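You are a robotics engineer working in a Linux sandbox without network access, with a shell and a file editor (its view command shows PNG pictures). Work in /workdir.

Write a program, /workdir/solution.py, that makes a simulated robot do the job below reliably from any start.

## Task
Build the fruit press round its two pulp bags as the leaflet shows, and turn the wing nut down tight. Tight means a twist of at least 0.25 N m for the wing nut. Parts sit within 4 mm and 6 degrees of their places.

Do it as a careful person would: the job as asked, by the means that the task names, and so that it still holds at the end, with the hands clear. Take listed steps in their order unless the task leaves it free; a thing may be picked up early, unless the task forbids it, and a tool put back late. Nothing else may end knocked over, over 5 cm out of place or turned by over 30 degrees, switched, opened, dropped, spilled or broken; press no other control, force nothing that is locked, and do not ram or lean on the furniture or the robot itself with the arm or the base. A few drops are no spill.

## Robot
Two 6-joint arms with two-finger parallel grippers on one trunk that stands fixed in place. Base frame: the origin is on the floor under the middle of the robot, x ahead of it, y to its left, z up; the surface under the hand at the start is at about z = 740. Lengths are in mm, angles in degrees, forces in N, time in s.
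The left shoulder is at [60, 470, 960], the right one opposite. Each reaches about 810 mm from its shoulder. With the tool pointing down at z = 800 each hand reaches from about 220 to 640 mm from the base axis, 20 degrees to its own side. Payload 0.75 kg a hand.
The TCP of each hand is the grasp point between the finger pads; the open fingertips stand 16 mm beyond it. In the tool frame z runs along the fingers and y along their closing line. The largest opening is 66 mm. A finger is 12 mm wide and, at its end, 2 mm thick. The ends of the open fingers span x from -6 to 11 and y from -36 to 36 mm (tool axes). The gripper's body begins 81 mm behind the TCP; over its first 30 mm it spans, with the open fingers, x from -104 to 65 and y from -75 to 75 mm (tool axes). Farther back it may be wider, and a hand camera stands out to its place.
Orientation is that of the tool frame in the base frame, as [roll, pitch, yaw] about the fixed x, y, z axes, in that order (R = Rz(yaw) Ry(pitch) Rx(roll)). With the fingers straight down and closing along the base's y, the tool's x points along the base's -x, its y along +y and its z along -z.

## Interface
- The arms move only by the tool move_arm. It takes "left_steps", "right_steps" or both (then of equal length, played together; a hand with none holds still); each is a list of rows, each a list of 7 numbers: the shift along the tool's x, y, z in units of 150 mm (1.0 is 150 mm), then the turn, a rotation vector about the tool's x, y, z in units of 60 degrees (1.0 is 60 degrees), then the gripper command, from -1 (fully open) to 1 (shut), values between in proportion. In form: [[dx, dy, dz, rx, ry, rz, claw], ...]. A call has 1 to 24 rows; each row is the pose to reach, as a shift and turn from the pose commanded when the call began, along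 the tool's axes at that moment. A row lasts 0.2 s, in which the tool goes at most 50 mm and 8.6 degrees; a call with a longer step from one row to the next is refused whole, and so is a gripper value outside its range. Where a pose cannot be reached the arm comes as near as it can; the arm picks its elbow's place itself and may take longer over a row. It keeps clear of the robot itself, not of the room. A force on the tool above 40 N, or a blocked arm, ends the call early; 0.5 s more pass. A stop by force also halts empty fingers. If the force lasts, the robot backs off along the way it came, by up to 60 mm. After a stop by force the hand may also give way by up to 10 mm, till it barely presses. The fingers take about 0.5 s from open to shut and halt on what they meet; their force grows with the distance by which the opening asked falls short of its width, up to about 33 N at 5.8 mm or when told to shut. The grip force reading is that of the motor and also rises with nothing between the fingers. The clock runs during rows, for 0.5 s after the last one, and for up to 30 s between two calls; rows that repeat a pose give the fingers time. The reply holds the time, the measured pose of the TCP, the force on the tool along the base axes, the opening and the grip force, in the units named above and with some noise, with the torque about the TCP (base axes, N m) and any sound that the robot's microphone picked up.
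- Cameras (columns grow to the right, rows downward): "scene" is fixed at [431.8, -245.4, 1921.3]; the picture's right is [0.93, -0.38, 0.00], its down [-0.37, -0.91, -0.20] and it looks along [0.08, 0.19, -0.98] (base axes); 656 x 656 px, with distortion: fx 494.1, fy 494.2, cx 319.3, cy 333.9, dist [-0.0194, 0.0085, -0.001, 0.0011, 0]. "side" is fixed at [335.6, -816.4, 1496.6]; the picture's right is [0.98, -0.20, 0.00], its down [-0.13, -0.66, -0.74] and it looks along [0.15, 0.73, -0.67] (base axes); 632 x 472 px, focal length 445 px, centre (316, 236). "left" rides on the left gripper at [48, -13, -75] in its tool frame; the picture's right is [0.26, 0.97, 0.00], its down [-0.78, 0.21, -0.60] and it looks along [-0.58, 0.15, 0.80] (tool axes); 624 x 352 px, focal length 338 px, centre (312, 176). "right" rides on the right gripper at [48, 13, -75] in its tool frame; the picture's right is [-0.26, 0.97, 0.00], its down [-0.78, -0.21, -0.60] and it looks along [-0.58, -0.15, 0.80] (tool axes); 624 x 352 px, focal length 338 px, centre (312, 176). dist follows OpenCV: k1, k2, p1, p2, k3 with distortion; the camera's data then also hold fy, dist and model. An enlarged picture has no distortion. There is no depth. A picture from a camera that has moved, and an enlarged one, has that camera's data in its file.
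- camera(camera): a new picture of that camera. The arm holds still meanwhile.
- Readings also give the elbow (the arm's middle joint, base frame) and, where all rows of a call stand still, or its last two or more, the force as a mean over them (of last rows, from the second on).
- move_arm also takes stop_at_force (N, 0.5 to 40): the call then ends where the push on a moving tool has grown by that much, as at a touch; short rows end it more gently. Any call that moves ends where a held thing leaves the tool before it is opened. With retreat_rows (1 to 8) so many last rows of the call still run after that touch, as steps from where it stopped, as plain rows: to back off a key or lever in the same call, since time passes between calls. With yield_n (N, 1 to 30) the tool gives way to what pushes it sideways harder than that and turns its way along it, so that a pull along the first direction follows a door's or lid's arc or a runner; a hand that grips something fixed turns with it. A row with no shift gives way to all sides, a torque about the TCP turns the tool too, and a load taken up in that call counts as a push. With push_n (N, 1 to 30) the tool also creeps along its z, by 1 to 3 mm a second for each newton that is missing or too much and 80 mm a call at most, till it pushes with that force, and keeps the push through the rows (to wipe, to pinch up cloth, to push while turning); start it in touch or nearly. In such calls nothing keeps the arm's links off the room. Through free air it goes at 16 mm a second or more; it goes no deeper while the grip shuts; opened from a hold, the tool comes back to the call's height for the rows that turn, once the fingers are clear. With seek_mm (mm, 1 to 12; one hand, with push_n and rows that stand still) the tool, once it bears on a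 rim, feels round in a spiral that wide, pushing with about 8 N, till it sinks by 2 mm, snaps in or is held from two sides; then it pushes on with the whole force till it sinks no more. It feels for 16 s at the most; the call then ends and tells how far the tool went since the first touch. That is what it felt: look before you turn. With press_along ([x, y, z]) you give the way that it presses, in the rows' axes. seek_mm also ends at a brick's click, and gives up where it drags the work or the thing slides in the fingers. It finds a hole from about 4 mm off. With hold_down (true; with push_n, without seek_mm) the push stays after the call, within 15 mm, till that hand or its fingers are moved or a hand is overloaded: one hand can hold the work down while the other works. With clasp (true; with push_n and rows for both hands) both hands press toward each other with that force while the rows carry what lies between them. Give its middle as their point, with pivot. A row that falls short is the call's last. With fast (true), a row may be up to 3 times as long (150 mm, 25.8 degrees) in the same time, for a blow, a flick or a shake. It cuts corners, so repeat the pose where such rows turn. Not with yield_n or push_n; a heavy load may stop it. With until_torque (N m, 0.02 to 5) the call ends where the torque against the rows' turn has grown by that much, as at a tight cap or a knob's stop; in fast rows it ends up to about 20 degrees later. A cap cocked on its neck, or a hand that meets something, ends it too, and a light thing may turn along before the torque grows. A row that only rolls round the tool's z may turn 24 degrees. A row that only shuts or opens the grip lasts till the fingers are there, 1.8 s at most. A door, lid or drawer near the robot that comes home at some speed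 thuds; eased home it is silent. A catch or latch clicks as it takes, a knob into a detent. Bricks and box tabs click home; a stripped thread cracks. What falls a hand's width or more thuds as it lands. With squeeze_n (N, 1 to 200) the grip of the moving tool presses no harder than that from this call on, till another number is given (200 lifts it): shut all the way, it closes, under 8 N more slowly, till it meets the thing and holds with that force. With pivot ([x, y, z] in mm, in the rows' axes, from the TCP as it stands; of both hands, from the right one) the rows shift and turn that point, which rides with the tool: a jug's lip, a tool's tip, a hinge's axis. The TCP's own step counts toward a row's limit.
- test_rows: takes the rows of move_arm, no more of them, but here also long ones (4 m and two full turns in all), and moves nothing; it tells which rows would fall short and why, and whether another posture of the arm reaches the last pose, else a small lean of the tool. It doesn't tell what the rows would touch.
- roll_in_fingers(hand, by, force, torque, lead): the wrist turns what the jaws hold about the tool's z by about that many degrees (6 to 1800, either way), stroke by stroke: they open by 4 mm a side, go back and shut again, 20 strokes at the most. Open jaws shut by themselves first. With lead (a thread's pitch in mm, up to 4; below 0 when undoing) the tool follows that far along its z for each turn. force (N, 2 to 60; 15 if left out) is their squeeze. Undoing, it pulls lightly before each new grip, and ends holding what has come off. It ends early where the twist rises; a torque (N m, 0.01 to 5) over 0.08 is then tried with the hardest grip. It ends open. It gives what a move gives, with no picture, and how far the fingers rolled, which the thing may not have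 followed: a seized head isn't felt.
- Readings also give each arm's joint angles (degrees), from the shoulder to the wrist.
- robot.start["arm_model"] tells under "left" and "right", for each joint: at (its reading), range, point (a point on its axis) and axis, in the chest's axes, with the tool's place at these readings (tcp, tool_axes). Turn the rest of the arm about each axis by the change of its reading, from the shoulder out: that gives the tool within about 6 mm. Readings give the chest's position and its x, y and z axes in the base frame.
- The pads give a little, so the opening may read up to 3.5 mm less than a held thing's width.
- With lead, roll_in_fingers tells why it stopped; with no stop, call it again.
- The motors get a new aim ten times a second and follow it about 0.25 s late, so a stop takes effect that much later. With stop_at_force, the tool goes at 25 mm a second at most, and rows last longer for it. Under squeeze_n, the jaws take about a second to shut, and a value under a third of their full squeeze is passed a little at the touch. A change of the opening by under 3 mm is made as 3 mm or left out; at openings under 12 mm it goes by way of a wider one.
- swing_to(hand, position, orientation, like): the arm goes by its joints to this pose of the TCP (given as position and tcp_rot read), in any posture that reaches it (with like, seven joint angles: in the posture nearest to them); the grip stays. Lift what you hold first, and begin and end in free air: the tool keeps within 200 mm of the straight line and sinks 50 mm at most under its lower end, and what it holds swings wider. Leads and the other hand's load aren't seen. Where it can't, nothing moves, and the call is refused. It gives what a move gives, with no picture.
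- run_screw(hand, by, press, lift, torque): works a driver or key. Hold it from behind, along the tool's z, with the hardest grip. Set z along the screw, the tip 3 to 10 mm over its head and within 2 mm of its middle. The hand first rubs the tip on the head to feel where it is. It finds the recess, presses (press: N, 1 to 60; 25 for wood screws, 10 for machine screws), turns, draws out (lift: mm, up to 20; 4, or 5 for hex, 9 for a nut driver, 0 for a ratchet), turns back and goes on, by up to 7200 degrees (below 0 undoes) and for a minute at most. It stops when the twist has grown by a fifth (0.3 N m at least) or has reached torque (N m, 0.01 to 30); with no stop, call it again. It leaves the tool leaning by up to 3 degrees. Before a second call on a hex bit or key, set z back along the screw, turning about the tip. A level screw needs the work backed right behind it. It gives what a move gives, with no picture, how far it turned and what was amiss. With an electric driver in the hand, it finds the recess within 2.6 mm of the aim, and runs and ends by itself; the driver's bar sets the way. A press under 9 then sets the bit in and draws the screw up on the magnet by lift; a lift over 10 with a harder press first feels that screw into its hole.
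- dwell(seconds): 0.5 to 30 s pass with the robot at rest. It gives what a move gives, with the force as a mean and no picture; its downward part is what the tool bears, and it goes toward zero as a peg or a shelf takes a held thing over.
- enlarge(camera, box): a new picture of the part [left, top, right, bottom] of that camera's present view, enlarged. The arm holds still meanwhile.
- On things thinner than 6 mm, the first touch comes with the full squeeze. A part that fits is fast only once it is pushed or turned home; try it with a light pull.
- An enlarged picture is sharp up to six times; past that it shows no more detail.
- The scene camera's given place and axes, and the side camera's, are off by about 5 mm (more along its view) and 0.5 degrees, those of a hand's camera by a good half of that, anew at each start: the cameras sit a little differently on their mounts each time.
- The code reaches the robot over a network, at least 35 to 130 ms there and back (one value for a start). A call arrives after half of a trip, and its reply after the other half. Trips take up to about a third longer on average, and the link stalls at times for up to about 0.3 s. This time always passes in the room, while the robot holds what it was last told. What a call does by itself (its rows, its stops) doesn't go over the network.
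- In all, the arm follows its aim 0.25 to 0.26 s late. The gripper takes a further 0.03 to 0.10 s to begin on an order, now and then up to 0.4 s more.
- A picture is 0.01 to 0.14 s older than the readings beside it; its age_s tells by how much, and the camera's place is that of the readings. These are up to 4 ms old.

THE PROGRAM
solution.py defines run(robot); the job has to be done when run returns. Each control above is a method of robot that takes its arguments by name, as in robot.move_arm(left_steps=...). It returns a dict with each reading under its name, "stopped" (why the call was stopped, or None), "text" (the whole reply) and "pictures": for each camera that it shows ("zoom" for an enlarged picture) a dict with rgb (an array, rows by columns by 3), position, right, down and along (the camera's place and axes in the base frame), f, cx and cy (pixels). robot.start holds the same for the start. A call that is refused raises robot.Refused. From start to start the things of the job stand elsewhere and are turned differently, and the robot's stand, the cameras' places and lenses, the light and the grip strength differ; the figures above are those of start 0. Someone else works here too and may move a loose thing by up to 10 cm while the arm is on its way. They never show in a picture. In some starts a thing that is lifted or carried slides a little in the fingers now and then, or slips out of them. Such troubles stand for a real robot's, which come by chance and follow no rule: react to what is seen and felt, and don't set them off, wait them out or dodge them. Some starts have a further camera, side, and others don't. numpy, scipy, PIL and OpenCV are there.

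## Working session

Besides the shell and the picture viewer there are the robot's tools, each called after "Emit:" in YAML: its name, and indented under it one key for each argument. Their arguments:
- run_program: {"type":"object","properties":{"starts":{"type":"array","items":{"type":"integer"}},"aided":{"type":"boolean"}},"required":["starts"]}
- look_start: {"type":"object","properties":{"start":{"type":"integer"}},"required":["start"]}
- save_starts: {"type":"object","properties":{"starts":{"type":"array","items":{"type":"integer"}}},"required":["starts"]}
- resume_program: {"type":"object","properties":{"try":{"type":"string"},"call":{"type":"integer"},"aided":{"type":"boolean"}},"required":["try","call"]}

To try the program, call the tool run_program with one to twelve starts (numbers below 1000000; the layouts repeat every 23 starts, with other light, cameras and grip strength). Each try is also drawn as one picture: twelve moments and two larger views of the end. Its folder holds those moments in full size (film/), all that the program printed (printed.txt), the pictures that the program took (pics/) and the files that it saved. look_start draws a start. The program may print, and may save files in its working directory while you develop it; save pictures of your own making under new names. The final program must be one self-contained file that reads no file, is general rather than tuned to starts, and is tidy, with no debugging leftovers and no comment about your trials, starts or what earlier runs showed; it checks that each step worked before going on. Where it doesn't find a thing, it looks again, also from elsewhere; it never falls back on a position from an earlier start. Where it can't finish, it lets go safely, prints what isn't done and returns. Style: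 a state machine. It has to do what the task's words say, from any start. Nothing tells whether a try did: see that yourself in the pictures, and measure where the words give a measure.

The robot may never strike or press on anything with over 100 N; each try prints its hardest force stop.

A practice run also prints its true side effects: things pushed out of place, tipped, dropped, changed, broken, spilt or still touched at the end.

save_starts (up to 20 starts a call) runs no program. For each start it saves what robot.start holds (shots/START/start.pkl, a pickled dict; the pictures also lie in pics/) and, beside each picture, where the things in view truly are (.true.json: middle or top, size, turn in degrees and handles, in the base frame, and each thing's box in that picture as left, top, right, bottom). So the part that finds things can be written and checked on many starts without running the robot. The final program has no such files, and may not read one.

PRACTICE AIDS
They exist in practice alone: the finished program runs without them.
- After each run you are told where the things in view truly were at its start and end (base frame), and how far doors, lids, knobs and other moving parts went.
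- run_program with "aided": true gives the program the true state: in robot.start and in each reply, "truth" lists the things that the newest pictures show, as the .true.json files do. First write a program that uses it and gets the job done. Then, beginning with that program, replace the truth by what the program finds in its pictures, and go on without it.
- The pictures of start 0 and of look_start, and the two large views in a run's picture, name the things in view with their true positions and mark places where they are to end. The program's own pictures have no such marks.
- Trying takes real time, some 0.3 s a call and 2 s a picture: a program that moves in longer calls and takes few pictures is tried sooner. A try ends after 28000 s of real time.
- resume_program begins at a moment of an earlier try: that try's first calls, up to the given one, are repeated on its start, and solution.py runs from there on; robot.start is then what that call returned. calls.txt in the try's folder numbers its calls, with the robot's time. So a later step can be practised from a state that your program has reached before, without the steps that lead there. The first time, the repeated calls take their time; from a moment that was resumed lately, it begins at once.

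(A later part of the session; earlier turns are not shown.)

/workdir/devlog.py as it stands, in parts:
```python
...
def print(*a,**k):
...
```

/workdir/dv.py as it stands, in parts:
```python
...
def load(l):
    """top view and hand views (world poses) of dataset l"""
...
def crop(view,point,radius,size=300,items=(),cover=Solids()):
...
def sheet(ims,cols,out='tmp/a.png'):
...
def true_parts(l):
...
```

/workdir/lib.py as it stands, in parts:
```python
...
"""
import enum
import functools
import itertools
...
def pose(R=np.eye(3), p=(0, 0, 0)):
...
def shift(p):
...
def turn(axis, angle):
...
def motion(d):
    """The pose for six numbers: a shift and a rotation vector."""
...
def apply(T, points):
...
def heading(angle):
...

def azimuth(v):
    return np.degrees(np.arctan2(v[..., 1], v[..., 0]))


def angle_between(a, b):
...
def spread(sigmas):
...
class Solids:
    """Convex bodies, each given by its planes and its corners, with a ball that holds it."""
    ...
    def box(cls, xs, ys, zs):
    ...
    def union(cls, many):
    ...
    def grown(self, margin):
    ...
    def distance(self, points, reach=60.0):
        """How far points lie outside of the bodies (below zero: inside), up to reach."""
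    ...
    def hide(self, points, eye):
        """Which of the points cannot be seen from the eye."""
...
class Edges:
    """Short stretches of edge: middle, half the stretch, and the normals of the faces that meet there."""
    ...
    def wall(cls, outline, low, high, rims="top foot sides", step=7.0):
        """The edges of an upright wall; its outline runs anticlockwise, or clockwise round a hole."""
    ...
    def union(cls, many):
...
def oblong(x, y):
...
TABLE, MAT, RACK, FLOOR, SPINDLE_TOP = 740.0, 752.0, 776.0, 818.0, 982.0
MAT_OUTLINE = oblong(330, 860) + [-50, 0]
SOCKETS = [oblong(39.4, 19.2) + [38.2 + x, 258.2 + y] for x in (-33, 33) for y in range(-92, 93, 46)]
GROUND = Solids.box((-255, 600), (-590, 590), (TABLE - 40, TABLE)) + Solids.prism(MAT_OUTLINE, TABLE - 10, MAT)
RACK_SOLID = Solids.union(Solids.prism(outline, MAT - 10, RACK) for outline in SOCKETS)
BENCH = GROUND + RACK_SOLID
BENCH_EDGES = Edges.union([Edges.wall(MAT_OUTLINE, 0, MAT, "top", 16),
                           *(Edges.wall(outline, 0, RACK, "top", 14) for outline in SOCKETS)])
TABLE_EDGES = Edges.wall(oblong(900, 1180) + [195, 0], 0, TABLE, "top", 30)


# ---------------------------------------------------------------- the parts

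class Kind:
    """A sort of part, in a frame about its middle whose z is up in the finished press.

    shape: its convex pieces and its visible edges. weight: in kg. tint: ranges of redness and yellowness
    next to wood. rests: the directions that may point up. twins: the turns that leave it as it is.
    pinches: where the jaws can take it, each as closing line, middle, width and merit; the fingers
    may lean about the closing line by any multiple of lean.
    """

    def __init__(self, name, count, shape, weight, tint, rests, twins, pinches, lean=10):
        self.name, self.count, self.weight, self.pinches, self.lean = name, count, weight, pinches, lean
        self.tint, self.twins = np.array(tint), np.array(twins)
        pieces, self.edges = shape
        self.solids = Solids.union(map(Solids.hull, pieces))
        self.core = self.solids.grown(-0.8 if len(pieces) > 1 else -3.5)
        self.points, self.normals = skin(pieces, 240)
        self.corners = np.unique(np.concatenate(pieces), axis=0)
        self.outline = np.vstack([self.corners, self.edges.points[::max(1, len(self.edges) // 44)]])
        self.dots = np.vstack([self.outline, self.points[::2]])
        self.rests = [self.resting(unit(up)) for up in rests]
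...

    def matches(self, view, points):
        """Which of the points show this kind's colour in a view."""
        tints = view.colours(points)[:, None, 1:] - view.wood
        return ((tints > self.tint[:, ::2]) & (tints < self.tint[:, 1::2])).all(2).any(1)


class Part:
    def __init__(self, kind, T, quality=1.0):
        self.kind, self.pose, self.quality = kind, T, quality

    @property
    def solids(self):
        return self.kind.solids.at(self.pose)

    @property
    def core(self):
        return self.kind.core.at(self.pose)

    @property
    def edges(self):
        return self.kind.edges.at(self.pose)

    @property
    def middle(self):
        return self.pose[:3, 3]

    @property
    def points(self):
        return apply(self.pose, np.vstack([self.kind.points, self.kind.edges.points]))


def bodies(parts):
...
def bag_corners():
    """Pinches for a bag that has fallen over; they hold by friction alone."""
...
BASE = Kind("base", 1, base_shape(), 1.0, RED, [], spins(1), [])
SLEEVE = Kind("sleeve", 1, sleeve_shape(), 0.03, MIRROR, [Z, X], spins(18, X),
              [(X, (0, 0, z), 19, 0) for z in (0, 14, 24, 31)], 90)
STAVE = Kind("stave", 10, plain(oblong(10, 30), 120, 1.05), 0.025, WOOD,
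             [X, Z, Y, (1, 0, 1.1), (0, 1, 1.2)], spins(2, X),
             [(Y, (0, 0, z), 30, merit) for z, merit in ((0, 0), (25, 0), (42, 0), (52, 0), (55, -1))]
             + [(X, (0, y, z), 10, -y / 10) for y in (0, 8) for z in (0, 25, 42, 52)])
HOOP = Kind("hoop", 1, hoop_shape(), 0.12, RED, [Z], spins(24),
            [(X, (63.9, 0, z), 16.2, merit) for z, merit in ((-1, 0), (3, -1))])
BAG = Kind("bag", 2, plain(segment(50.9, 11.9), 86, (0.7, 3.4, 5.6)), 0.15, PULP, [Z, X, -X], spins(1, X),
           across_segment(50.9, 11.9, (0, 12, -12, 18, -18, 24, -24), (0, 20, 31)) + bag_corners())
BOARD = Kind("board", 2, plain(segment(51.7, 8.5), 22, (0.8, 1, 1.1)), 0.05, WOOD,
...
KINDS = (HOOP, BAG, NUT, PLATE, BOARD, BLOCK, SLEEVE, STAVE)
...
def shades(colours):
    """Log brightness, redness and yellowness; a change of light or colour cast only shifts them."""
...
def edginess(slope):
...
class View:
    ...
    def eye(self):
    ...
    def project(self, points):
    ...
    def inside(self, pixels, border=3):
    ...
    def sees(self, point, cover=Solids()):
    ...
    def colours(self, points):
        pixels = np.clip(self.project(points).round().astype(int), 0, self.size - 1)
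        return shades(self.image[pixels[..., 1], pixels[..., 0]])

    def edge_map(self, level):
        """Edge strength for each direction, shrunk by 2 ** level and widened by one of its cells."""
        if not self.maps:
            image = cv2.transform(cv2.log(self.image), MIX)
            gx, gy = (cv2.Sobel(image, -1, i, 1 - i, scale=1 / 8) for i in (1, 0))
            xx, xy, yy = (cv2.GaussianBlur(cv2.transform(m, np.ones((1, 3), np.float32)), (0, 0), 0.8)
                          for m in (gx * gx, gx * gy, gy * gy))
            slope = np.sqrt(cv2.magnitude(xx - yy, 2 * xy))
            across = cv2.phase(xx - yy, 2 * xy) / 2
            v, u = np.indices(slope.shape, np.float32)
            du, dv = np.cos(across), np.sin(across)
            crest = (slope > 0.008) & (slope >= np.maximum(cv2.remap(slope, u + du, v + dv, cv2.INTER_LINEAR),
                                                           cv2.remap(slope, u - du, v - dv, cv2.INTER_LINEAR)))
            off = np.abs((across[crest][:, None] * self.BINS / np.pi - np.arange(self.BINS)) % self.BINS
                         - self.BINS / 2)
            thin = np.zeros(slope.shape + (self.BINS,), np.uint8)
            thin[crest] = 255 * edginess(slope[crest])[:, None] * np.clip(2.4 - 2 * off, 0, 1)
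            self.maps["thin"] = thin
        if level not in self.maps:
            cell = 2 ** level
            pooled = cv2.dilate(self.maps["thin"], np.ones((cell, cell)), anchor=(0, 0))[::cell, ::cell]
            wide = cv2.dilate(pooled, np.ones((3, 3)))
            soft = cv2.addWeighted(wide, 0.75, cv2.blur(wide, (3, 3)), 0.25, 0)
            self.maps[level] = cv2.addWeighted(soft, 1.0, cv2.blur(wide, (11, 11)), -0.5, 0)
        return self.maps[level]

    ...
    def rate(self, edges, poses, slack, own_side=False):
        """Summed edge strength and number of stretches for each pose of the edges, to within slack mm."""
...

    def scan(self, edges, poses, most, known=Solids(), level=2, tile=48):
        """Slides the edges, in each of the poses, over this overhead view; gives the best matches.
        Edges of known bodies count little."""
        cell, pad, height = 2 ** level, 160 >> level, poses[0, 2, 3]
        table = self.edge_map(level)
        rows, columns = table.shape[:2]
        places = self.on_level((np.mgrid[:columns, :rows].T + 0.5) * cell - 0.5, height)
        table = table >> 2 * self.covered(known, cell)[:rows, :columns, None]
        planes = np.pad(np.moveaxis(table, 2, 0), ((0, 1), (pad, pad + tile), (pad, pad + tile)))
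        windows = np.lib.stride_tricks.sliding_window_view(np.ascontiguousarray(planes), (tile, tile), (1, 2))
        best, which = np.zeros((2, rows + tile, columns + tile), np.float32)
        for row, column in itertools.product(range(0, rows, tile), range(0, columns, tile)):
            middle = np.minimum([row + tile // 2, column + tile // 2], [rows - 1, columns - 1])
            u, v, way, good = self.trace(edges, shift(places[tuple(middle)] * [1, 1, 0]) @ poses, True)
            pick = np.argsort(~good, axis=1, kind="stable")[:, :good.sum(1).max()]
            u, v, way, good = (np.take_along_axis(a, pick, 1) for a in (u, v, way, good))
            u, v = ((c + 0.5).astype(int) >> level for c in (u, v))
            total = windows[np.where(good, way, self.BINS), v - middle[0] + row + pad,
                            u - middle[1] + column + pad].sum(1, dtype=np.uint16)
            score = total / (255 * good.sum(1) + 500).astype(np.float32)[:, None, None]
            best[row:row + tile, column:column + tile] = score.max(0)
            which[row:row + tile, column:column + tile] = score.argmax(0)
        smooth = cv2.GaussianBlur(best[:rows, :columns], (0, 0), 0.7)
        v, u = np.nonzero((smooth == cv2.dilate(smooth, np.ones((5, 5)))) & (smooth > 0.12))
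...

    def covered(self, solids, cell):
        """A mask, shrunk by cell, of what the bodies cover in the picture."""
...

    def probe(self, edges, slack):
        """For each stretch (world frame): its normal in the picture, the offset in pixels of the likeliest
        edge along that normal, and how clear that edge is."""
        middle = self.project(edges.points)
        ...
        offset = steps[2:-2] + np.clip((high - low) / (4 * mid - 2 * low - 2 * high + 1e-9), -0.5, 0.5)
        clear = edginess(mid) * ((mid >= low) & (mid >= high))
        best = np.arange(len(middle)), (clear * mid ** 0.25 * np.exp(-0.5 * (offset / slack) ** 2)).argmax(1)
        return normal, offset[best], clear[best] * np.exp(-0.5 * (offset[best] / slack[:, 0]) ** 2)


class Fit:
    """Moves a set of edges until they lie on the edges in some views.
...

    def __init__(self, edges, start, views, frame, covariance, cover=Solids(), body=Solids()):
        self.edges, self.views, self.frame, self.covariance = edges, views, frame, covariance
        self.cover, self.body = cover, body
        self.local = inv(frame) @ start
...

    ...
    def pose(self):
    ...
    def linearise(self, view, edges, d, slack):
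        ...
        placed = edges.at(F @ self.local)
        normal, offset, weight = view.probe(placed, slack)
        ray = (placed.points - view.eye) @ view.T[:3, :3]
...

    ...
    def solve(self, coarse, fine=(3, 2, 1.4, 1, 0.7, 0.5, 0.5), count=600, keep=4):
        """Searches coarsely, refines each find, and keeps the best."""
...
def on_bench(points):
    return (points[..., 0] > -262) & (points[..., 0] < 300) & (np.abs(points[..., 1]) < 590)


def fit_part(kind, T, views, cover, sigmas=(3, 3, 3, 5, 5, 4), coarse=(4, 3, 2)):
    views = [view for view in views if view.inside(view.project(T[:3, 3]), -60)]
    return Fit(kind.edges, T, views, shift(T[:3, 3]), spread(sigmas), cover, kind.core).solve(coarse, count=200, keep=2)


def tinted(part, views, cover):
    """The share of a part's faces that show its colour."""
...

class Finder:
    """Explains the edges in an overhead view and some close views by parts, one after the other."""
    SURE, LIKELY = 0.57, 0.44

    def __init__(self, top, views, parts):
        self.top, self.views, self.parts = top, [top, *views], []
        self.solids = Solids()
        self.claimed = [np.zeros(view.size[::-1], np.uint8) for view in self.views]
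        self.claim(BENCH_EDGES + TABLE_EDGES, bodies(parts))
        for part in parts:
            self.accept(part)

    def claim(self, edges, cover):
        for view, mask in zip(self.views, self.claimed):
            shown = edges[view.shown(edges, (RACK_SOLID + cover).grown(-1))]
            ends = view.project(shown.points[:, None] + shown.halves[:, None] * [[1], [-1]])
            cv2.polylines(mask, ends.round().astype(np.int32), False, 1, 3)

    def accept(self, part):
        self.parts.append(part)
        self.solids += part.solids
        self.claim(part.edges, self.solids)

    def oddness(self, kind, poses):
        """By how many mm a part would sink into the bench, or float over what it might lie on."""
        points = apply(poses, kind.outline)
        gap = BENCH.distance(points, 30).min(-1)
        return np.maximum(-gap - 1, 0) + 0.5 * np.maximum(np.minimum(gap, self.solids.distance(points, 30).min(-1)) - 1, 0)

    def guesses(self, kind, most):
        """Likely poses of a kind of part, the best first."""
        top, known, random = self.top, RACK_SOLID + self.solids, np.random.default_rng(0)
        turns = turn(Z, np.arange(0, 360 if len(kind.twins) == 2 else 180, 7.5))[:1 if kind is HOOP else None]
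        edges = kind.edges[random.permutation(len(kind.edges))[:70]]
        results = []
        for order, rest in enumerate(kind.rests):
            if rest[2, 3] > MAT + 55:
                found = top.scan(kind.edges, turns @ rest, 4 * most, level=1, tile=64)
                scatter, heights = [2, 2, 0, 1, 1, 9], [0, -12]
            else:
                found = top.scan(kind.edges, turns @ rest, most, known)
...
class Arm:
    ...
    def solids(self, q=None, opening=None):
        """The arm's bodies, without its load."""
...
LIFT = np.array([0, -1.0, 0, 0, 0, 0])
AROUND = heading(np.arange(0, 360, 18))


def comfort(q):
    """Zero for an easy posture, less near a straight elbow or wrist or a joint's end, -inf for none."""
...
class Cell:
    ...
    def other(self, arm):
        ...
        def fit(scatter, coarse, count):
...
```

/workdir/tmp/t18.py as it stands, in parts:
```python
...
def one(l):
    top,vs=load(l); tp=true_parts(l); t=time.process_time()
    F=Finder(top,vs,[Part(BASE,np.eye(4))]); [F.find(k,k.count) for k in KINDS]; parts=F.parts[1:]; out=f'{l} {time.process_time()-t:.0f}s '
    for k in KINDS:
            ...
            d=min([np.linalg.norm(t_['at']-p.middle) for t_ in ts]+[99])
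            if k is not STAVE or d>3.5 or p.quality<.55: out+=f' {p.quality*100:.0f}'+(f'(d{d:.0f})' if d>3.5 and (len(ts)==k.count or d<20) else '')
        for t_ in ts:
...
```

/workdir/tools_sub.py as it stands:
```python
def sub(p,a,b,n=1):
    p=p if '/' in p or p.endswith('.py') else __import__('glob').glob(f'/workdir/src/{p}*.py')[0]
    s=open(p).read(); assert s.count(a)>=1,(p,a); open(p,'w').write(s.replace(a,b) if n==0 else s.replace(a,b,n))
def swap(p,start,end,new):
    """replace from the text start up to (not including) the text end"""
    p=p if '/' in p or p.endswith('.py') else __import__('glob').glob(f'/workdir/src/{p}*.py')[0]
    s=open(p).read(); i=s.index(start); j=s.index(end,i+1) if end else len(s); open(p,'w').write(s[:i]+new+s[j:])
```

```bash
cd /workdir && cp -r src tmp/src_v3 && cat > tmp/e1.py <<'E'
from tools_sub import *
sub('10','import enum\n','import copy\nimport enum\n')
swap('20','BENCH_EDGES =',None,'''BENCH_EDGES = Edges.union([Edges.wall(MAT_OUTLINE, 0, MAT, "top", 16),
                           *(Edges.wall(outline, 0, RACK, "top", 14) for outline in SOCKETS)])
OTHER_EDGES = Edges.union([Edges.wall(oblong(900, 1180) + [195, 0], 0, TABLE, "top", 30),
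                           Edges.wall(MAT_OUTLINE, TABLE, MAT, "foot", 16),
                           *(Edges.wall(outline, MAT, RACK, "foot sides", 14) for outline in SOCKETS),
                           *(Edges.wall(oblong(31.4, 11.4)[::-1] + outline.mean(0), 0, RACK, "top", 14)
                             for outline in SOCKETS)])
# The counter beside the table and the leaflet's stand, with room for what lies on them.
FURNITURE = Solids.box((-300, 600), (-900, -600), (700, 830)) + Solids.box((370, 600), (-320, 320), (700, 1050))
''')
sub('25','''    may lean about the closing line by any multiple of lean.
    """

    def __init__(self, name, count, shape, weight, tint, rests, twins, pinches, lean=10):
        self.name, self.count, self.weight, self.pinches, self.lean = name, count, weight, pinches, lean
''','''    may lean about the closing line by any multiple of lean. contrast: how clearly its edges show.
    """

    def __init__(self, name, count, shape, weight, tint, rests, twins, pinches, lean=10, contrast=1.0):
        self.name, self.count, self.weight, self.pinches = name, count, weight, pinches
        self.lean, self.contrast = lean, contrast
''')
sub('25','(0, 14, 24, 31)], 90)','(0, 14, 24, 31)], 90, 0.78)')
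sub('25','+ bag_corners())','+ bag_corners(), contrast=0.92)')
swap('30','    def scan(self','        cell, pad','''    def without(self, mask):
        """This view with the edges under a mask all but wiped from its edge maps."""
        self.edge_map(2)
        view = copy.copy(self)
        view.maps = {"thin": self.maps["thin"] >> 2 * mask[..., None]}
        return view

    def scan(self, edges, poses, most, level=2, tile=48):
        """Slides the edges, in each of the poses, over this overhead view; gives the best matches."""
''')
sub('30','''        table = table >> 2 * self.covered(known, cell)[:rows, :columns, None]
''','')
swap('30','    def covered(self','    def probe','')
swap('35','class Finder:',None,'''class Finder:
    """Explains the edges in an overhead view and some close views by parts, one after the other."""
    SURE, LIKELY = 0.58, 0.46

    def __init__(self, top, views, built):
        self.top, self.views, self.parts = top, [top, *views], []
        self.solids, self.doubtful = Solids(), []
        self.claimed = [np.zeros(view.size[::-1], np.uint8) for view in self.views]
        self.claim(BENCH_EDGES + OTHER_EDGES, bodies(built))
        for part in built:
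            self.accept(part)

    def claim(self, edges, cover):
        for view, mask in zip(self.views, self.claimed):
            shown = edges[view.shown(edges, (RACK_SOLID + cover).grown(-1))]
            ends = view.project(shown.points[:, None] + shown.halves[:, None] * [[1], [-1]])
            cv2.polylines(mask, ends.round().astype(np.int32), False, 1, 3)

    def accept(self, part):
        self.parts.append(part)
        self.solids += part.solids
        self.claim(part.edges, self.solids)

    def lacking(self, kind):
        return kind.count - sum(part.kind is kind for part in self.parts)

    def oddness(self, kind, poses):
        """By how many mm a part would sink into the ground, or float over what it might lie on."""
        points = apply(poses, kind.outline)
        return (np.maximum(-GROUND.distance(points, 0).min(-1) - 1, 0)
                + 0.5 * np.maximum((BENCH + self.solids).distance(points, 30).min(-1) - 1, 0))

    def guesses(self, kind, most):
        """Likely poses of a kind of part among the edges that nothing explains yet, the best first."""
        views = [view.without(mask) for view, mask in zip(self.views, self.claimed)]
        top, random = views[0], np.random.default_rng(most)
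        turns = turn(Z, np.arange(0, 360 if len(kind.twins) == 2 else 180, 7.5))[:1 if kind is HOOP else None]
        edges = kind.edges[random.permutation(len(kind.edges))[:70]]
        results = []
        for order, rest in enumerate(kind.rests):
            if rest[2, 3] > MAT + 55:
                found = top.scan(kind.edges, turns @ rest, 300, level=1, tile=64)
                scatter, heights = [2, 2, 0, 1, 1, 9], [0, -12]
            else:
                found = top.scan(kind.edges, turns @ rest, 300)
                scatter, heights = [1.5, 1.5, 0, 7, 7, 3], [0, -12, 0, -5, 10, -12, -3, 24, 5, 16]
            plausible = (T for T in found[on_bench(found[:, :3, 3])]
                         if kind.matches(top, apply(T, kind.points[::6])).mean() > 0.3
                         and self.solids.hide(apply(T, kind.points[::6]), top.eye).mean() < 0.7)
            for T in itertools.islice(plausible, most):
                ray = (top.eye - T[:3, 3]) / (top.eye - T[:3, 3])[2]
                change = random.normal(size=(120, 6)) * scatter * (random.random((120, 6)) < 0.45)
                change[:10] = 0
                change[:, :3] += np.outer(np.resize(heights, 120), ray)
                trials = shift(T[:3, 3]) @ motion(change) @ pose(T[:3, :3])
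                support, count = np.sum([view.rate(edges, trials, 3, True) for view in views
                                         if view is top or view.sees(T[:3, 3], self.parts[0].solids)], axis=0)
                score = support / (count + 15) - 0.012 * self.oddness(kind, trials) - 0.01 * order
                results.append((score.max(), trials[score.argmax()]))
        return [T for _, T in sorted(results, key=lambda result: -result[0])]

    def judge(self, part):
        """How well a part explains edges that nothing else does; zero if it cannot be there."""
        cover = RACK_SOLID + self.solids
        if ((GROUND + self.solids).distance(part.points, 0).clip(-6, -2).mean() < -2.25
                or (RACK_SOLID.distance(part.points, 0) < -3).mean() > 0.2 or tinted(part, self.views, cover) < 0.55):
            return 0.0
        edges, support, count = part.edges, 0.0, 5.0 + len(self.views) / 1.5
        for view, mask in zip(self.views, self.claimed):
            shown = edges[view.shown(edges, cover + part.core)]
            if len(shown):
                u, v = view.project(shown.points).round().astype(int).T
                weight = 1 - 0.9 * mask[v, u]
                support, count = support + weight @ view.probe(shown, 0.7)[2], count + weight.sum()
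        return support / count / part.kind.contrast - 0.01 * self.oddness(part.kind, part.pose)

    def consider(self, kind, T, *scope):
        """Fits a part from a rough pose, and accepts it or keeps it in mind."""
        part = Part(kind, fit_part(kind, T, self.views, RACK_SOLID + self.solids, *scope).pose)
        part.quality = self.judge(part)
        (self.accept if part.quality > self.SURE else self.doubtful.append)(part)
        return part.quality > self.SURE

    def seek(self, kind, most, patience):
        for T in self.guesses(kind, most):
            if not self.lacking(kind) or patience <= 0:
                break
            if self.solids.grown(3).hide(apply(T, kind.points[::4]), self.top.eye).mean() < 0.75:
                patience -= not self.consider(kind, T)

    def find(self, hints):
        """All the loose parts that show; hints are parts as they lay before."""
        first = len(self.parts)
        for part in sorted(hints, key=lambda part: -part.quality):
            if self.lacking(part.kind):
                self.consider(part.kind, part.pose, (1.5, 1.5, 1, 1.5, 1.5, 2))
        for most, kind in itertools.product((6, 12, 13), KINDS):
            if self.lacking(kind):
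                self.seek(kind, most + 2 * self.lacking(kind), most // 3 + self.lacking(kind))
                for part in sorted(self.doubtful, key=lambda part: -part.quality)[:3] * (most > 6):
                    if part.kind is kind and self.lacking(kind):
                        self.consider(kind, part.pose, (7, 7, 7, 11, 11, 9), (7, 5, 3, 2), 720)
        while self.doubtful:
            for part in self.doubtful:
                part.quality = self.judge(part) if self.lacking(part.kind) else 0
            self.doubtful = sorted((part for part in self.doubtful if part.quality > self.LIKELY),
                                   key=lambda part: part.quality)
            if self.doubtful:
                self.accept(self.doubtful.pop())
        return self.parts[first:]
''')
sub('35','coarse=(4, 3, 2)):','coarse=(4, 3, 2), count=200):'); sub('35','solve(coarse, count=200, keep=2)','solve(coarse, count=count, keep=2)')
sub('tmp/t18.py','[F.find(k,k.count) for k in KINDS]; parts=F.parts[1:];','parts=F.find([]);')
sub('tmp/t18.py',"if k is not STAVE or d>3.5 or p.quality<.55:","if (d>3.5 and (len(ts)==k.count or d<20)) or p.quality<.6:")
E
python tmp/e1.py 2>&1 || PYTHONPATH=. python tmp/e1.py; time ./py tmp/t18.py | sed -E 's/ (ho|ba|nu|pl|bo|bl|sl)( (ho|ba|nu|pl|bo|bl|sl|st))/\2/g; s/ (ho|ba|nu|pl|bo|bl|sl)( (ho|ba|nu|pl|bo|bl|sl|st))/\2/g; s/ (ho|ba|nu|pl|bo|bl|sl)( (ho|ba|nu|pl|bo|bl|sl|st))/\2/g'
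```

```text
0 10s  st 57
1 8s  ba 58 st 71(d99) MISS[-74,399,757]t90
2 6s  st
3 6s  st
4 9s  st 53(d99) MISS[-224,131,752]t90
5 6s  st
6 6s  st
7 10s  st 47(d99) MISS[5,304,812]t0
8 10s  ba 76(d4) st 48(d27) MISS[69,354,801]t39
9 10s  ba MISS[152,-136,763]t90 n=1 bl 59 st
10 11s  st 57(d4)
11 8s  st 64(d5)
12 6s  st
13 10s  st MISS[93,362,800]t50 n=9
14 6s  st 77(d5)
15 10s  st
16 6s  st
17 10s  st 50(d6)
18 9s  st 60
19 10s  ba 69(d4) st 59 MISS[0,189,813]t0 n=9
20 11s  st
21 7s  st
22 10s  st
real	1m51.135s
user	3m31.471s
sys	0m0.913s
```

```bash
cd /workdir && sed -i 's/< -3).mean() > 0.2 or/< -3).mean() > 0.3 or/' src/35_finder.py && cat > tmp/r5.py <<'E'
from dv import *
ims=[];K={k.name:k for k in KINDS}
for l,p in ((1,(-74,399,757)),(4,(-224,131,752)),(8,(69,354,801)),(13,(93,362,800)),(9,(152,-136,763))):
    top,vs=load(l); P=np.array(p,float); ps=[Part(K[n],T) for n,T,q in pickle.load(open(f'tmp/parts{l}.pkl','rb'))]
    it=[(p.edges,(0,255,0),p.core) for p in ps]
    near=sorted((v for v in vs if v.inside(v.project(P),20)),key=lambda v:np.linalg.norm(v.eye-P))
    row=[crop(v,P,100,250,it) for v in [top]+near[:2]]; row+=[0*row[0]]*(3-len(row)); ims+=row
sheet(ims,6)
E
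./py tmp/r5.py
```

```text
(no output)
```

View /workdir/tmp/a.png

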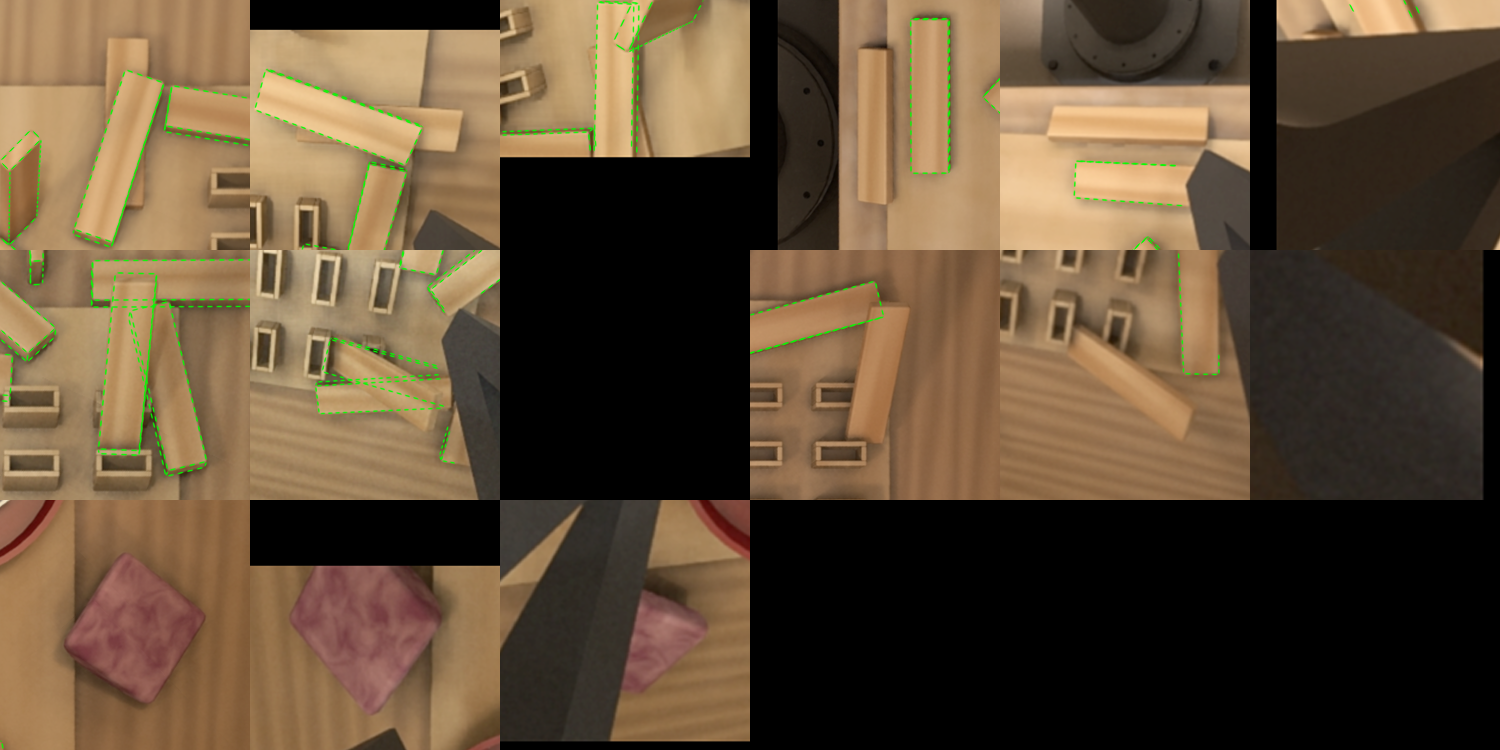

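```bash
cd /workdir && cat > tmp/e2.py <<'E'
from tools_sub import *
sub('35','''        turns = turn(Z, np.arange(0, 360 if len(kind.twins) == 2 else 180, 7.5))[:1 if kind is HOOP else None]
''','')
sub('35','''        for order, rest in enumerate(kind.rests):
            if rest[2, 3] > MAT + 55:
                found = top.scan(kind.edges, turns @ rest, 300, level=1, tile=64)''','''        for order, rest in enumerate(kind.rests):
            alike = (angle_between(kind.twins[:, :3, :3] @ rest[2, :3], rest[2, :3]) < 1).sum()
            poses = turn(Z, np.arange(0, 360 / alike, 7.5)) @ rest
            if rest[2, 3] > MAT + 55:
                found = top.scan(kind.edges, poses, 300, level=1, tile=64)''')
sub('35','top.scan(kind.edges, turns @ rest, 300)','top.scan(kind.edges, poses, 300)')
sub('35','''                for part in sorted(self.doubtful, key=lambda part: -part.quality)[:3] * (most > 6):
                    if part.kind is kind and self.lacking(kind):
''','''                for part in sorted(self.doubtful, key=lambda part: (part.kind is not kind, -part.quality))[:3]:
                    if part.kind is kind and self.lacking(kind) and most > 6:
                        self.doubtful.remove(part)
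''')
sub('25','[X, Z, Y, (1, 0, 1.1), (0, 1, 1.2)]','[X, Z, Y, (1, 0, 1.1), (0, 1, 1.2), (1, 0.45, 0), (1, 0, 0.3)]')
sub('25','PULP, [Z, X, -X]','PULP, [Z, X, -X, (-1, 0.25, 0), (-1, -0.25, 0)]')
E
PYTHONPATH=. python tmp/e2.py; time ./py tmp/t18.py | sed -E 's/ (ho|ba|nu|pl|bo|bl|sl)( (ho|ba|nu|pl|bo|bl|sl|st))/\2/g; s/ (ho|ba|nu|pl|bo|bl|sl)( (ho|ba|nu|pl|bo|bl|sl|st))/\2/g; s/ (ho|ba|nu|pl|bo|bl|sl)( (ho|ba|nu|pl|bo|bl|sl|st))/\2/g' | tr '\n' ';'
```

```text
0 7s  st;1 9s  ba 58 st;2 9s  st;3 7s  st;4 9s  st;5 7s  st;6 9s  st 68(d99) MISS[-7,200,812]t4;7 12s  st 47(d99) MISS[5,304,812]t0;8 9s  ba 76(d4) st;9 12s  ba MISS[152,-136,763]t90 n=1 bl 59 st;10 12s  st 54(d8);11 9s  st 64(d5);12 7s  st;13 10s  st;14 7s  st 77(d5);15 12s  st;16 7s  st;17 12s  st 50(d6);18 12s  st 60;19 11s  ba 69(d4) st 59 MISS[0,189,813]t0 n=9;20 13s  st 46(d17) MISS[-66,413,757]t90;21 7s  st;22 7s  st 59(d99) MISS[125,366,752]t90;
real	1m59.992s
user	3m52.700s
sys	0m1.006s
```

```bash
cd /workdir && cat > tmp/r5.py <<'E'
from dv import *
ims=[];K={k.name:k for k in KINDS}
for l in (6,7,19,22,20):
    top,vs=load(l); tp=[t for t in true_parts(l) if 'stave' in t['name']]; ps=[Part(K[n],T,q) for n,T,q in pickle.load(open(f'tmp/parts{l}.pkl','rb'))]
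    st=[p for p in ps if p.kind is STAVE]; it=[(p.edges,(0,255,0),p.core) for p in ps]
    pts=[p.middle for p in st if min(np.linalg.norm(t['at']-p.middle) for t in tp)>8]; print(l,[(p.middle.round(),p.pose[2,:3].round(2)) for p in st if min(np.linalg.norm(t['at']-p.middle) for t in tp)>8])
    pts+=[t['at'] for t in tp if min(np.linalg.norm(t['at']-p.middle) for p in st)>8]
    for P in pts[:2]:
        near=sorted((v for v in vs if v.inside(v.project(P),20)),key=lambda v:np.linalg.norm(v.eye-P))
        row=[crop(v,P,100,220,it) for v in [top]+near[:1]]; row+=[0*row[0]]*(2-len(row)); cv2.putText(row[0],str(l),(4,16),0,.6,(255,255,255),2); ims+=row
sheet(ims,6)
E
./py tmp/r5.py
```

```text
6 [(array([ 143., -552.,  789.]), array([ 0.67, -0.05,  0.74]))]
7 [(array([ 148., -546.,  794.]), array([0.19, 0.63, 0.75]))]
19 []
22 [(array([249., 567., 807.]), array([0.02, 0.65, 0.76]))]
20 [(array([-70., 362., 773.]), array([ 1.  , -0.01,  0.04]))]
```

View /workdir/tmp/a.png

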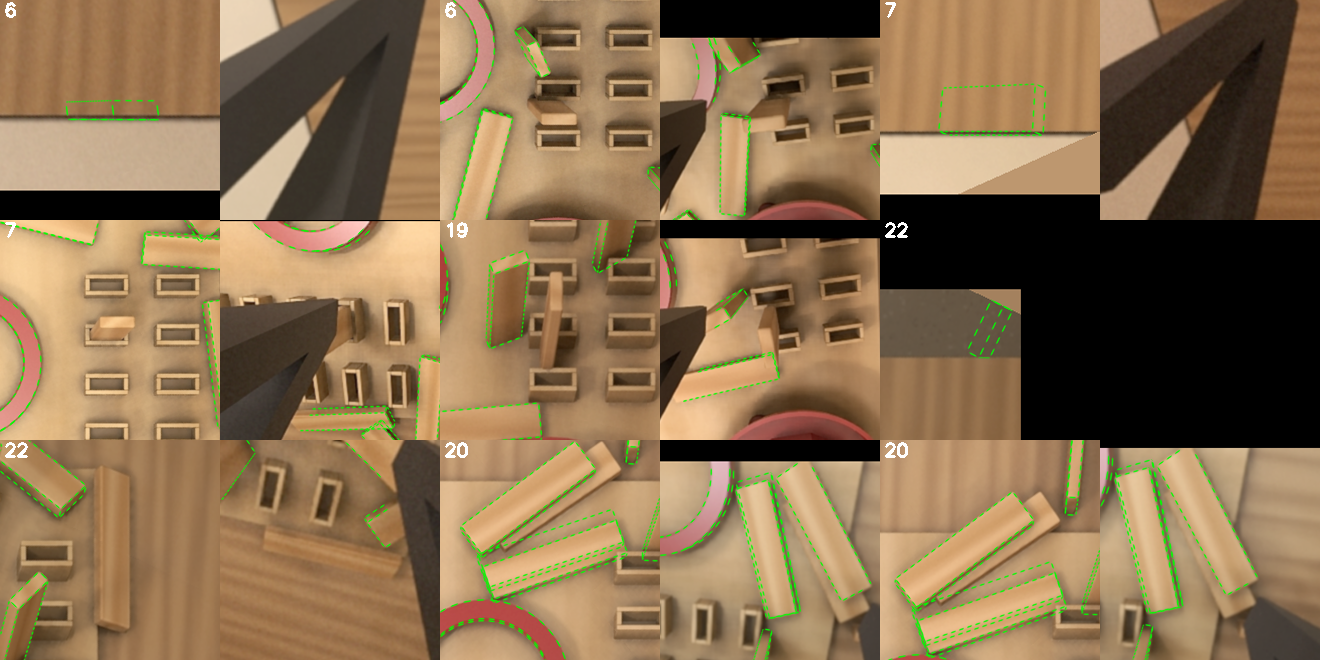

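```bash
cd /workdir && cat > tmp/e3.py <<'E'
from tools_sub import *
swap('35','    def oddness(','    def guesses','''    def oddness(self, kind, poses):
        """By how many mm a part would sink into the ground, float, or lean out over what it rests on."""
        points = apply(poses, kind.outline)
        gaps = (BENCH + self.solids).distance(points, 30)
        lowest = np.maximum(gaps.min(-1, keepdims=True), 0)
        reach = np.where((gaps < lowest + 6)[..., None], (points - poses[..., None, :3, 3]) @ AROUND[::2].T, -60).max(-2)
        return (np.maximum(-GROUND.distance(points, 0).min(-1) - 1, 0) + 0.5 * np.maximum(lowest[..., 0] - 1, 0)
                + 0.7 * np.maximum(-reach.min(-1) - 4, 0))

''')
sub('35','''                scatter, heights = [2, 2, 0, 1, 1, 9], [0, -12]''','''                scatter, heights, tries = [2, 2, 0, 1.5, 1.5, 9], [0, -12], 4 * most''')
sub('35','''                scatter, heights = [1.5, 1.5, 0, 7, 7, 3], [0, -12, 0, -5, 10, -12, -3, 24, 5, 16]''','''                scatter, heights, tries = [1.5, 1.5, 0, 7, 7, 3], [0, -12, 0, -5, 10, -12, -3, 24, 5, 16], most''')
sub('35','islice(plausible, most)','islice(plausible, tries)')
sub('35','(np.abs(points[..., 1]) < 590)','(np.abs(points[..., 1]) < 560)')
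sub('50','AROUND = heading(np.arange(0, 360, 18))\n','')
sub('10','''def azimuth(v):''','''AROUND = heading(np.arange(0, 360, 18))


def azimuth(v):''')
E
PYTHONPATH=. python tmp/e3.py; cat > tmp/fs.sh <<'E'
./py tmp/t18.py "$@" | sed -E 's/ (ho|ba|nu|pl|bo|bl|sl)( (ho|ba|nu|pl|bo|bl|sl|st))/\2/g; s/ (ho|ba|nu|pl|bo|bl|sl)( (ho|ba|nu|pl|bo|bl|sl|st))/\2/g; s/ (ho|ba|nu|pl|bo|bl|sl)( (ho|ba|nu|pl|bo|bl|sl|st))/\2/g' | tr '\n' ';'
E
bash tmp/fs.sh
cat > tmp/r6.py <<'E'
from dv import *
top,vs=load(9); F=Finder(top,vs,[Part(BASE,np.eye(4))]); F.find([])
G=F.guesses(BAG,12); ims=[]
for T in G[:3]:
    f=fit_part(BAG,T,F.views,RACK_SOLID+F.solids,(7,7,7,11,11,9),(7,5,3,2),720); p=Part(BAG,f.pose); print(p.middle.round(),p.pose[2,:3].round(2),f.quality,F.judge(p),tinted(p,F.views,F.solids))
    ims+=[crop(v,p.middle,90,220,[(p.edges,(0,255,0),p.core)]) for v in F.views]
sheet(ims[:7],7)
E
./py tmp/r6.py
```

```text
0 9s  st;1 10s  ba 58 st;2 12s  st MISS[65,348,801]t38 n=9;3 7s  st;4 10s  st;5 9s  st 58;6 8s  st;7 14s  st MISS[5,304,812]t0 n=9;8 13s  ba 75(d5) st 53;9 12s  ba MISS[152,-136,763]t90 n=1 bl 59 st;10 13s  st 57(d5);11 10s  st 64(d5);12 8s  st;13 13s  st 50 MISS[93,362,800]t50;14 7s  st 69(d5);15 13s  st 49(d99) MISS[131,180,751]t90;16 8s  st;17 13s  st 60 50(d6);18 11s  st 60;19 7s  ba 69(d4) st 59;20 10s  st;21 7s  st;22 10s  st;[ 154. -141.  756.] [-0.95  0.09  0.31] 0.46623655971668043 0.0 0.783109404990403
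[ 155. -141.  756.] [-0.95 -0.09 -0.31] 0.4736293462145679 0.0 0.7572254335260116
[ 35. -82. 808.] [-0.01 -0.01  1.  ] 0.2850104318260992 0.0 0.27851458885941643
```

View /workdir/tmp/a.png

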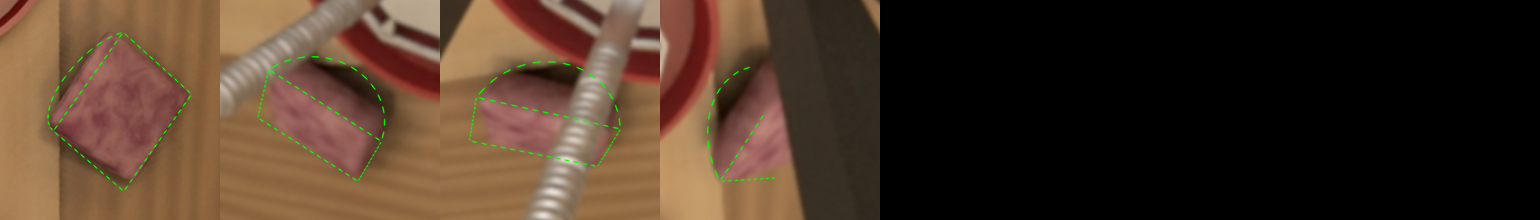

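```bash
cd /workdir && cat > tmp/e4.py <<'E'
from tools_sub import *
swap('25','    def matches(','class Part','''    def matches(self, view, points):
        """Which of the points show this kind's colour in a view."""
        return view.within(view.colours(points), self.tint)


''')
sub('30','''        return shades(self.image[pixels[..., 1], pixels[..., 0]])
''','''        return self.image[pixels[..., 1], pixels[..., 0]]

    def within(self, colours, tint):
        """Which of the colours lie in one of a tint's ranges."""
        tints = shades(colours)[..., None, 1:] - self.wood
        return ((tints > tint[:, ::2]) & (tints < tint[:, 1::2])).all(-1).any(-1)
''')
sub('30','''    def probe(self, edges, slack):
        """For each stretch (world frame): its normal in the picture, the offset in pixels of the likeliest
        edge along that normal, and how clear that edge is."""''','''    def probe(self, edges, slack, tint=None):
        """For each stretch (world frame): its normal in the picture, the offset in pixels of the likeliest
        edge along that normal, and how clear that edge is. An edge should have the tint on one side."""''')
sub('30','''        clear = edginess(mid) * ((mid >= low) & (mid >= high))
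''','''        clear = edginess(mid) * ((mid >= low) & (mid >= high))
        if tint is not None:
            own = self.within(strip / 4, tint)
            clear *= np.where(own[:, :-4] | own[:, 4:] | ~own.any(1, keepdims=True) & (own.mean() < 0.1), 1, 0.25)
''')
sub('30','covariance, cover=Solids(), body=Solids()):','covariance, cover=Solids(), body=Solids(), tint=None):')
sub('30','self.cover, self.body = cover, body','self.cover, self.body, self.tint = cover, body, tint')
sub('30','view.probe(placed, slack)','view.probe(placed, slack, self.tint)')
sub('35','''    return Fit(kind.edges, T, views, shift(T[:3, 3]), spread(sigmas), cover, kind.core).solve(coarse, count=count, keep=2)''','''    fit = Fit(kind.edges, T, views, shift(T[:3, 3]), spread(sigmas), cover, kind.core, kind.tint)
    return fit.solve(coarse, count=count, keep=2)''')
sub('35','view.probe(shown, 0.7)','view.probe(shown, 0.7, part.kind.tint)')
sub('tmp/t18.py',"if (d>3.5 and","if (k is BAG and abs(p.pose[2,2])<.7) or (d>3.5 and")
E
PYTHONPATH=. python tmp/e4.py; bash tmp/fs.sh; ./py tmp/r6.py
```

```text
0 8s  st;1 10s  ba 58 st;2 14s  st MISS[65,348,801]t38 n=9;3 8s  st;4 11s  ba 66 st;5 10s  nu 59 st 58;6 9s  st;7 15s  ba 65 st MISS[5,304,812]t0 n=9;8 14s  ba 74(d5) st 53;9 13s  ba MISS[152,-136,763]t90 n=1 bl 59 st;10 14s  ba 64 st 57(d5);11 10s  st 64(d5);12 8s  st;13 14s  st 60 48;14 7s  st 69(d5);15 13s  st MISS[131,180,751]t90 n=9;16 7s  ba 60 st;17 13s  pl 59 st 60 50(d6);18 11s  st 60;19 7s  ba 68(d4) st 59;20 10s  st;21 7s  st;22 10s  st;[ 154. -141.  756.] [-0.95  0.09  0.31] 0.43433124899496517 0.0 0.7788461538461539
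[ 155. -141.  756.] [-0.95 -0.08 -0.31] 0.43745256858877923 0.0 0.7591522157996147
[ 38. -73. 803.] [-0.16  0.01  0.99] 0.1852867087641241 0.0 0.25
```

```bash
cd /workdir && cat > tmp/r6.py <<'E'
from dv import *
top,vs=load(9); F=Finder(top,vs,[Part(BASE,np.eye(4))]); print([t for t in true_parts(9) if 'bag' in t['name']])
res=[]
for yaw in (-35,55,145,235):
  for roll in (-25,0,25):
    for tilt in (0,):
        T=shift((152,-136,763))@turn(Z,yaw)@turn(X,roll)@turn(Y,90)
        f=fit_part(BAG,T,F.views,RACK_SOLID+F.solids); res.append((f.quality,Part(BAG,f.pose)))
res.sort(key=lambda r:-r[0])
for q,p in res[:4]: print(round(q,2),p.middle.round(),p.pose[2,:3].round(2),azimuth(p.pose[:,2]).round(),F.judge(p))
p=res[0][1]
sheet([crop(v,p.middle,80,330,[(p.edges,(0,255,0),p.core)]) for v in F.views][:4],4)
E
./py tmp/r6.py
```

```text
[{'name': 'pulp bag', 'centre': [672.0, -156.0, 763.0], 'size': [99.0, 39.0, 86.0], 'yaw': -32.0, 'tilt': 90, 'foot_top_z': [724.0, 801.0], 'box': [365, 316, 406, 355], 'at': array([ 152., -136.,  763.])}, {'name': 'pulp bag', 'centre': [604.0, -439.0, 795.0], 'size': [99.0, 39.0, 86.0], 'yaw': 96.0, 'tilt': 0, 'foot_top_z': [752.0, 838.0], 'box': [438, 417, 482, 448], 'at': array([  84., -419.,  795.])}]
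0.62 [ 152. -135.  762.] [-0.92  0.4  -0.02] 57.0 0.6677661690704444
0.62 [ 152. -135.  762.] [-0.92 -0.4   0.02] -123.0 0.6675492448276512
0.56 [ 150. -136.  763.] [-0.92  0.4   0.04] 56.0 0.6080304406233527
0.56 [ 150. -136.  763.] [-0.92 -0.4  -0.04] -123.0 0.6099095515047124
```

View /workdir/tmp/a.png

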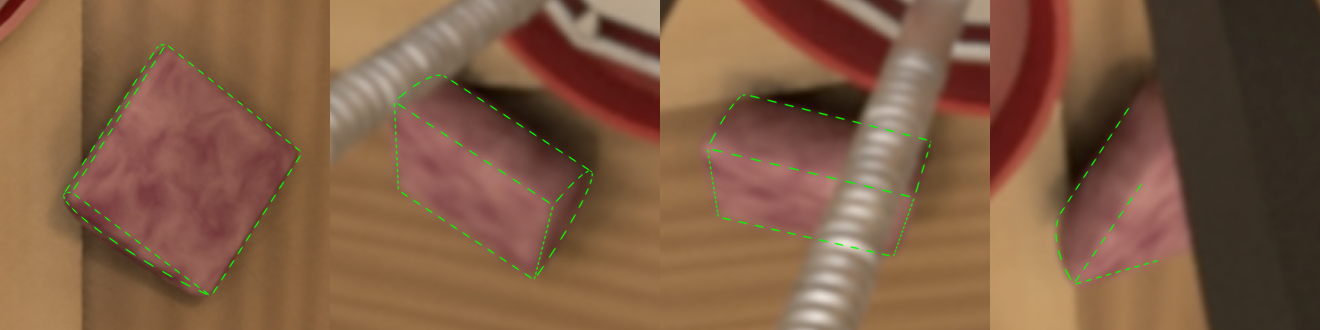

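```bash
cd /workdir && cat > tmp/e5.py <<'E'
from tools_sub import *
swap('25','    def matches(','class Part','''    def matches(self, view, points):
        """Which of the points show this kind's colour in a view."""
        tints = view.colours(points)[:, None, 1:] - view.wood
        return ((tints > self.tint[:, ::2]) & (tints < self.tint[:, 1::2])).all(2).any(1)


''')
swap('30','        return self.image[pixels[..., 1], pixels[..., 0]]','    def edge_map','''        return shades(self.image[pixels[..., 1], pixels[..., 0]])

''')
sub('30','slack, tint=None):','slack):'); sub('30',' An edge should have the tint on one side.','')
swap('30','        if tint is not None:','        best = np.arange','')
sub('30',', body=Solids(), tint=None):',', body=Solids()):'); sub('30','self.cover, self.body, self.tint = cover, body, tint','self.cover, self.body = cover, body'); sub('30','slack, self.tint)','slack)')
sub('35',', kind.core, kind.tint)',', kind.core)'); sub('35','0.7, part.kind.tint)','0.7)')
sub('25','(-1, 0.25, 0), (-1, -0.25, 0)]','(-1, 0.2, 0), (-1, 0.45, 0)]')
sub('35','product((6, 12, 13), KINDS)','product((6, 12, 24), KINDS)'); sub('35','most // 3 + self.lacking(kind))','most // 2 + self.lacking(kind))')
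E
PYTHONPATH=. python tmp/e5.py; bash tmp/fs.sh
```

```text
0 14s  st;1 17s  ba 58 st;2 25s  st 57;3 14s  st;4 18s  ba 68 st;5 17s  st 58;6 9s  st;7 16s  ba 67 st 57;8 14s  ba 75(d5) st 53;9 8s  ba 68 bl 59 st;10 15s  ba 64 st 57(d4);11 10s  st 64(d5);12 8s  st;13 15s  st 50 MISS[93,362,800]t50;14 8s  st 69(d5);15 15s  st;16 7s  ba 61 st;17 13s  st 60;18 11s  st 60;19 7s  ba 69(d4) st 59;20 11s  st;21 7s  st;22 11s  st;
```

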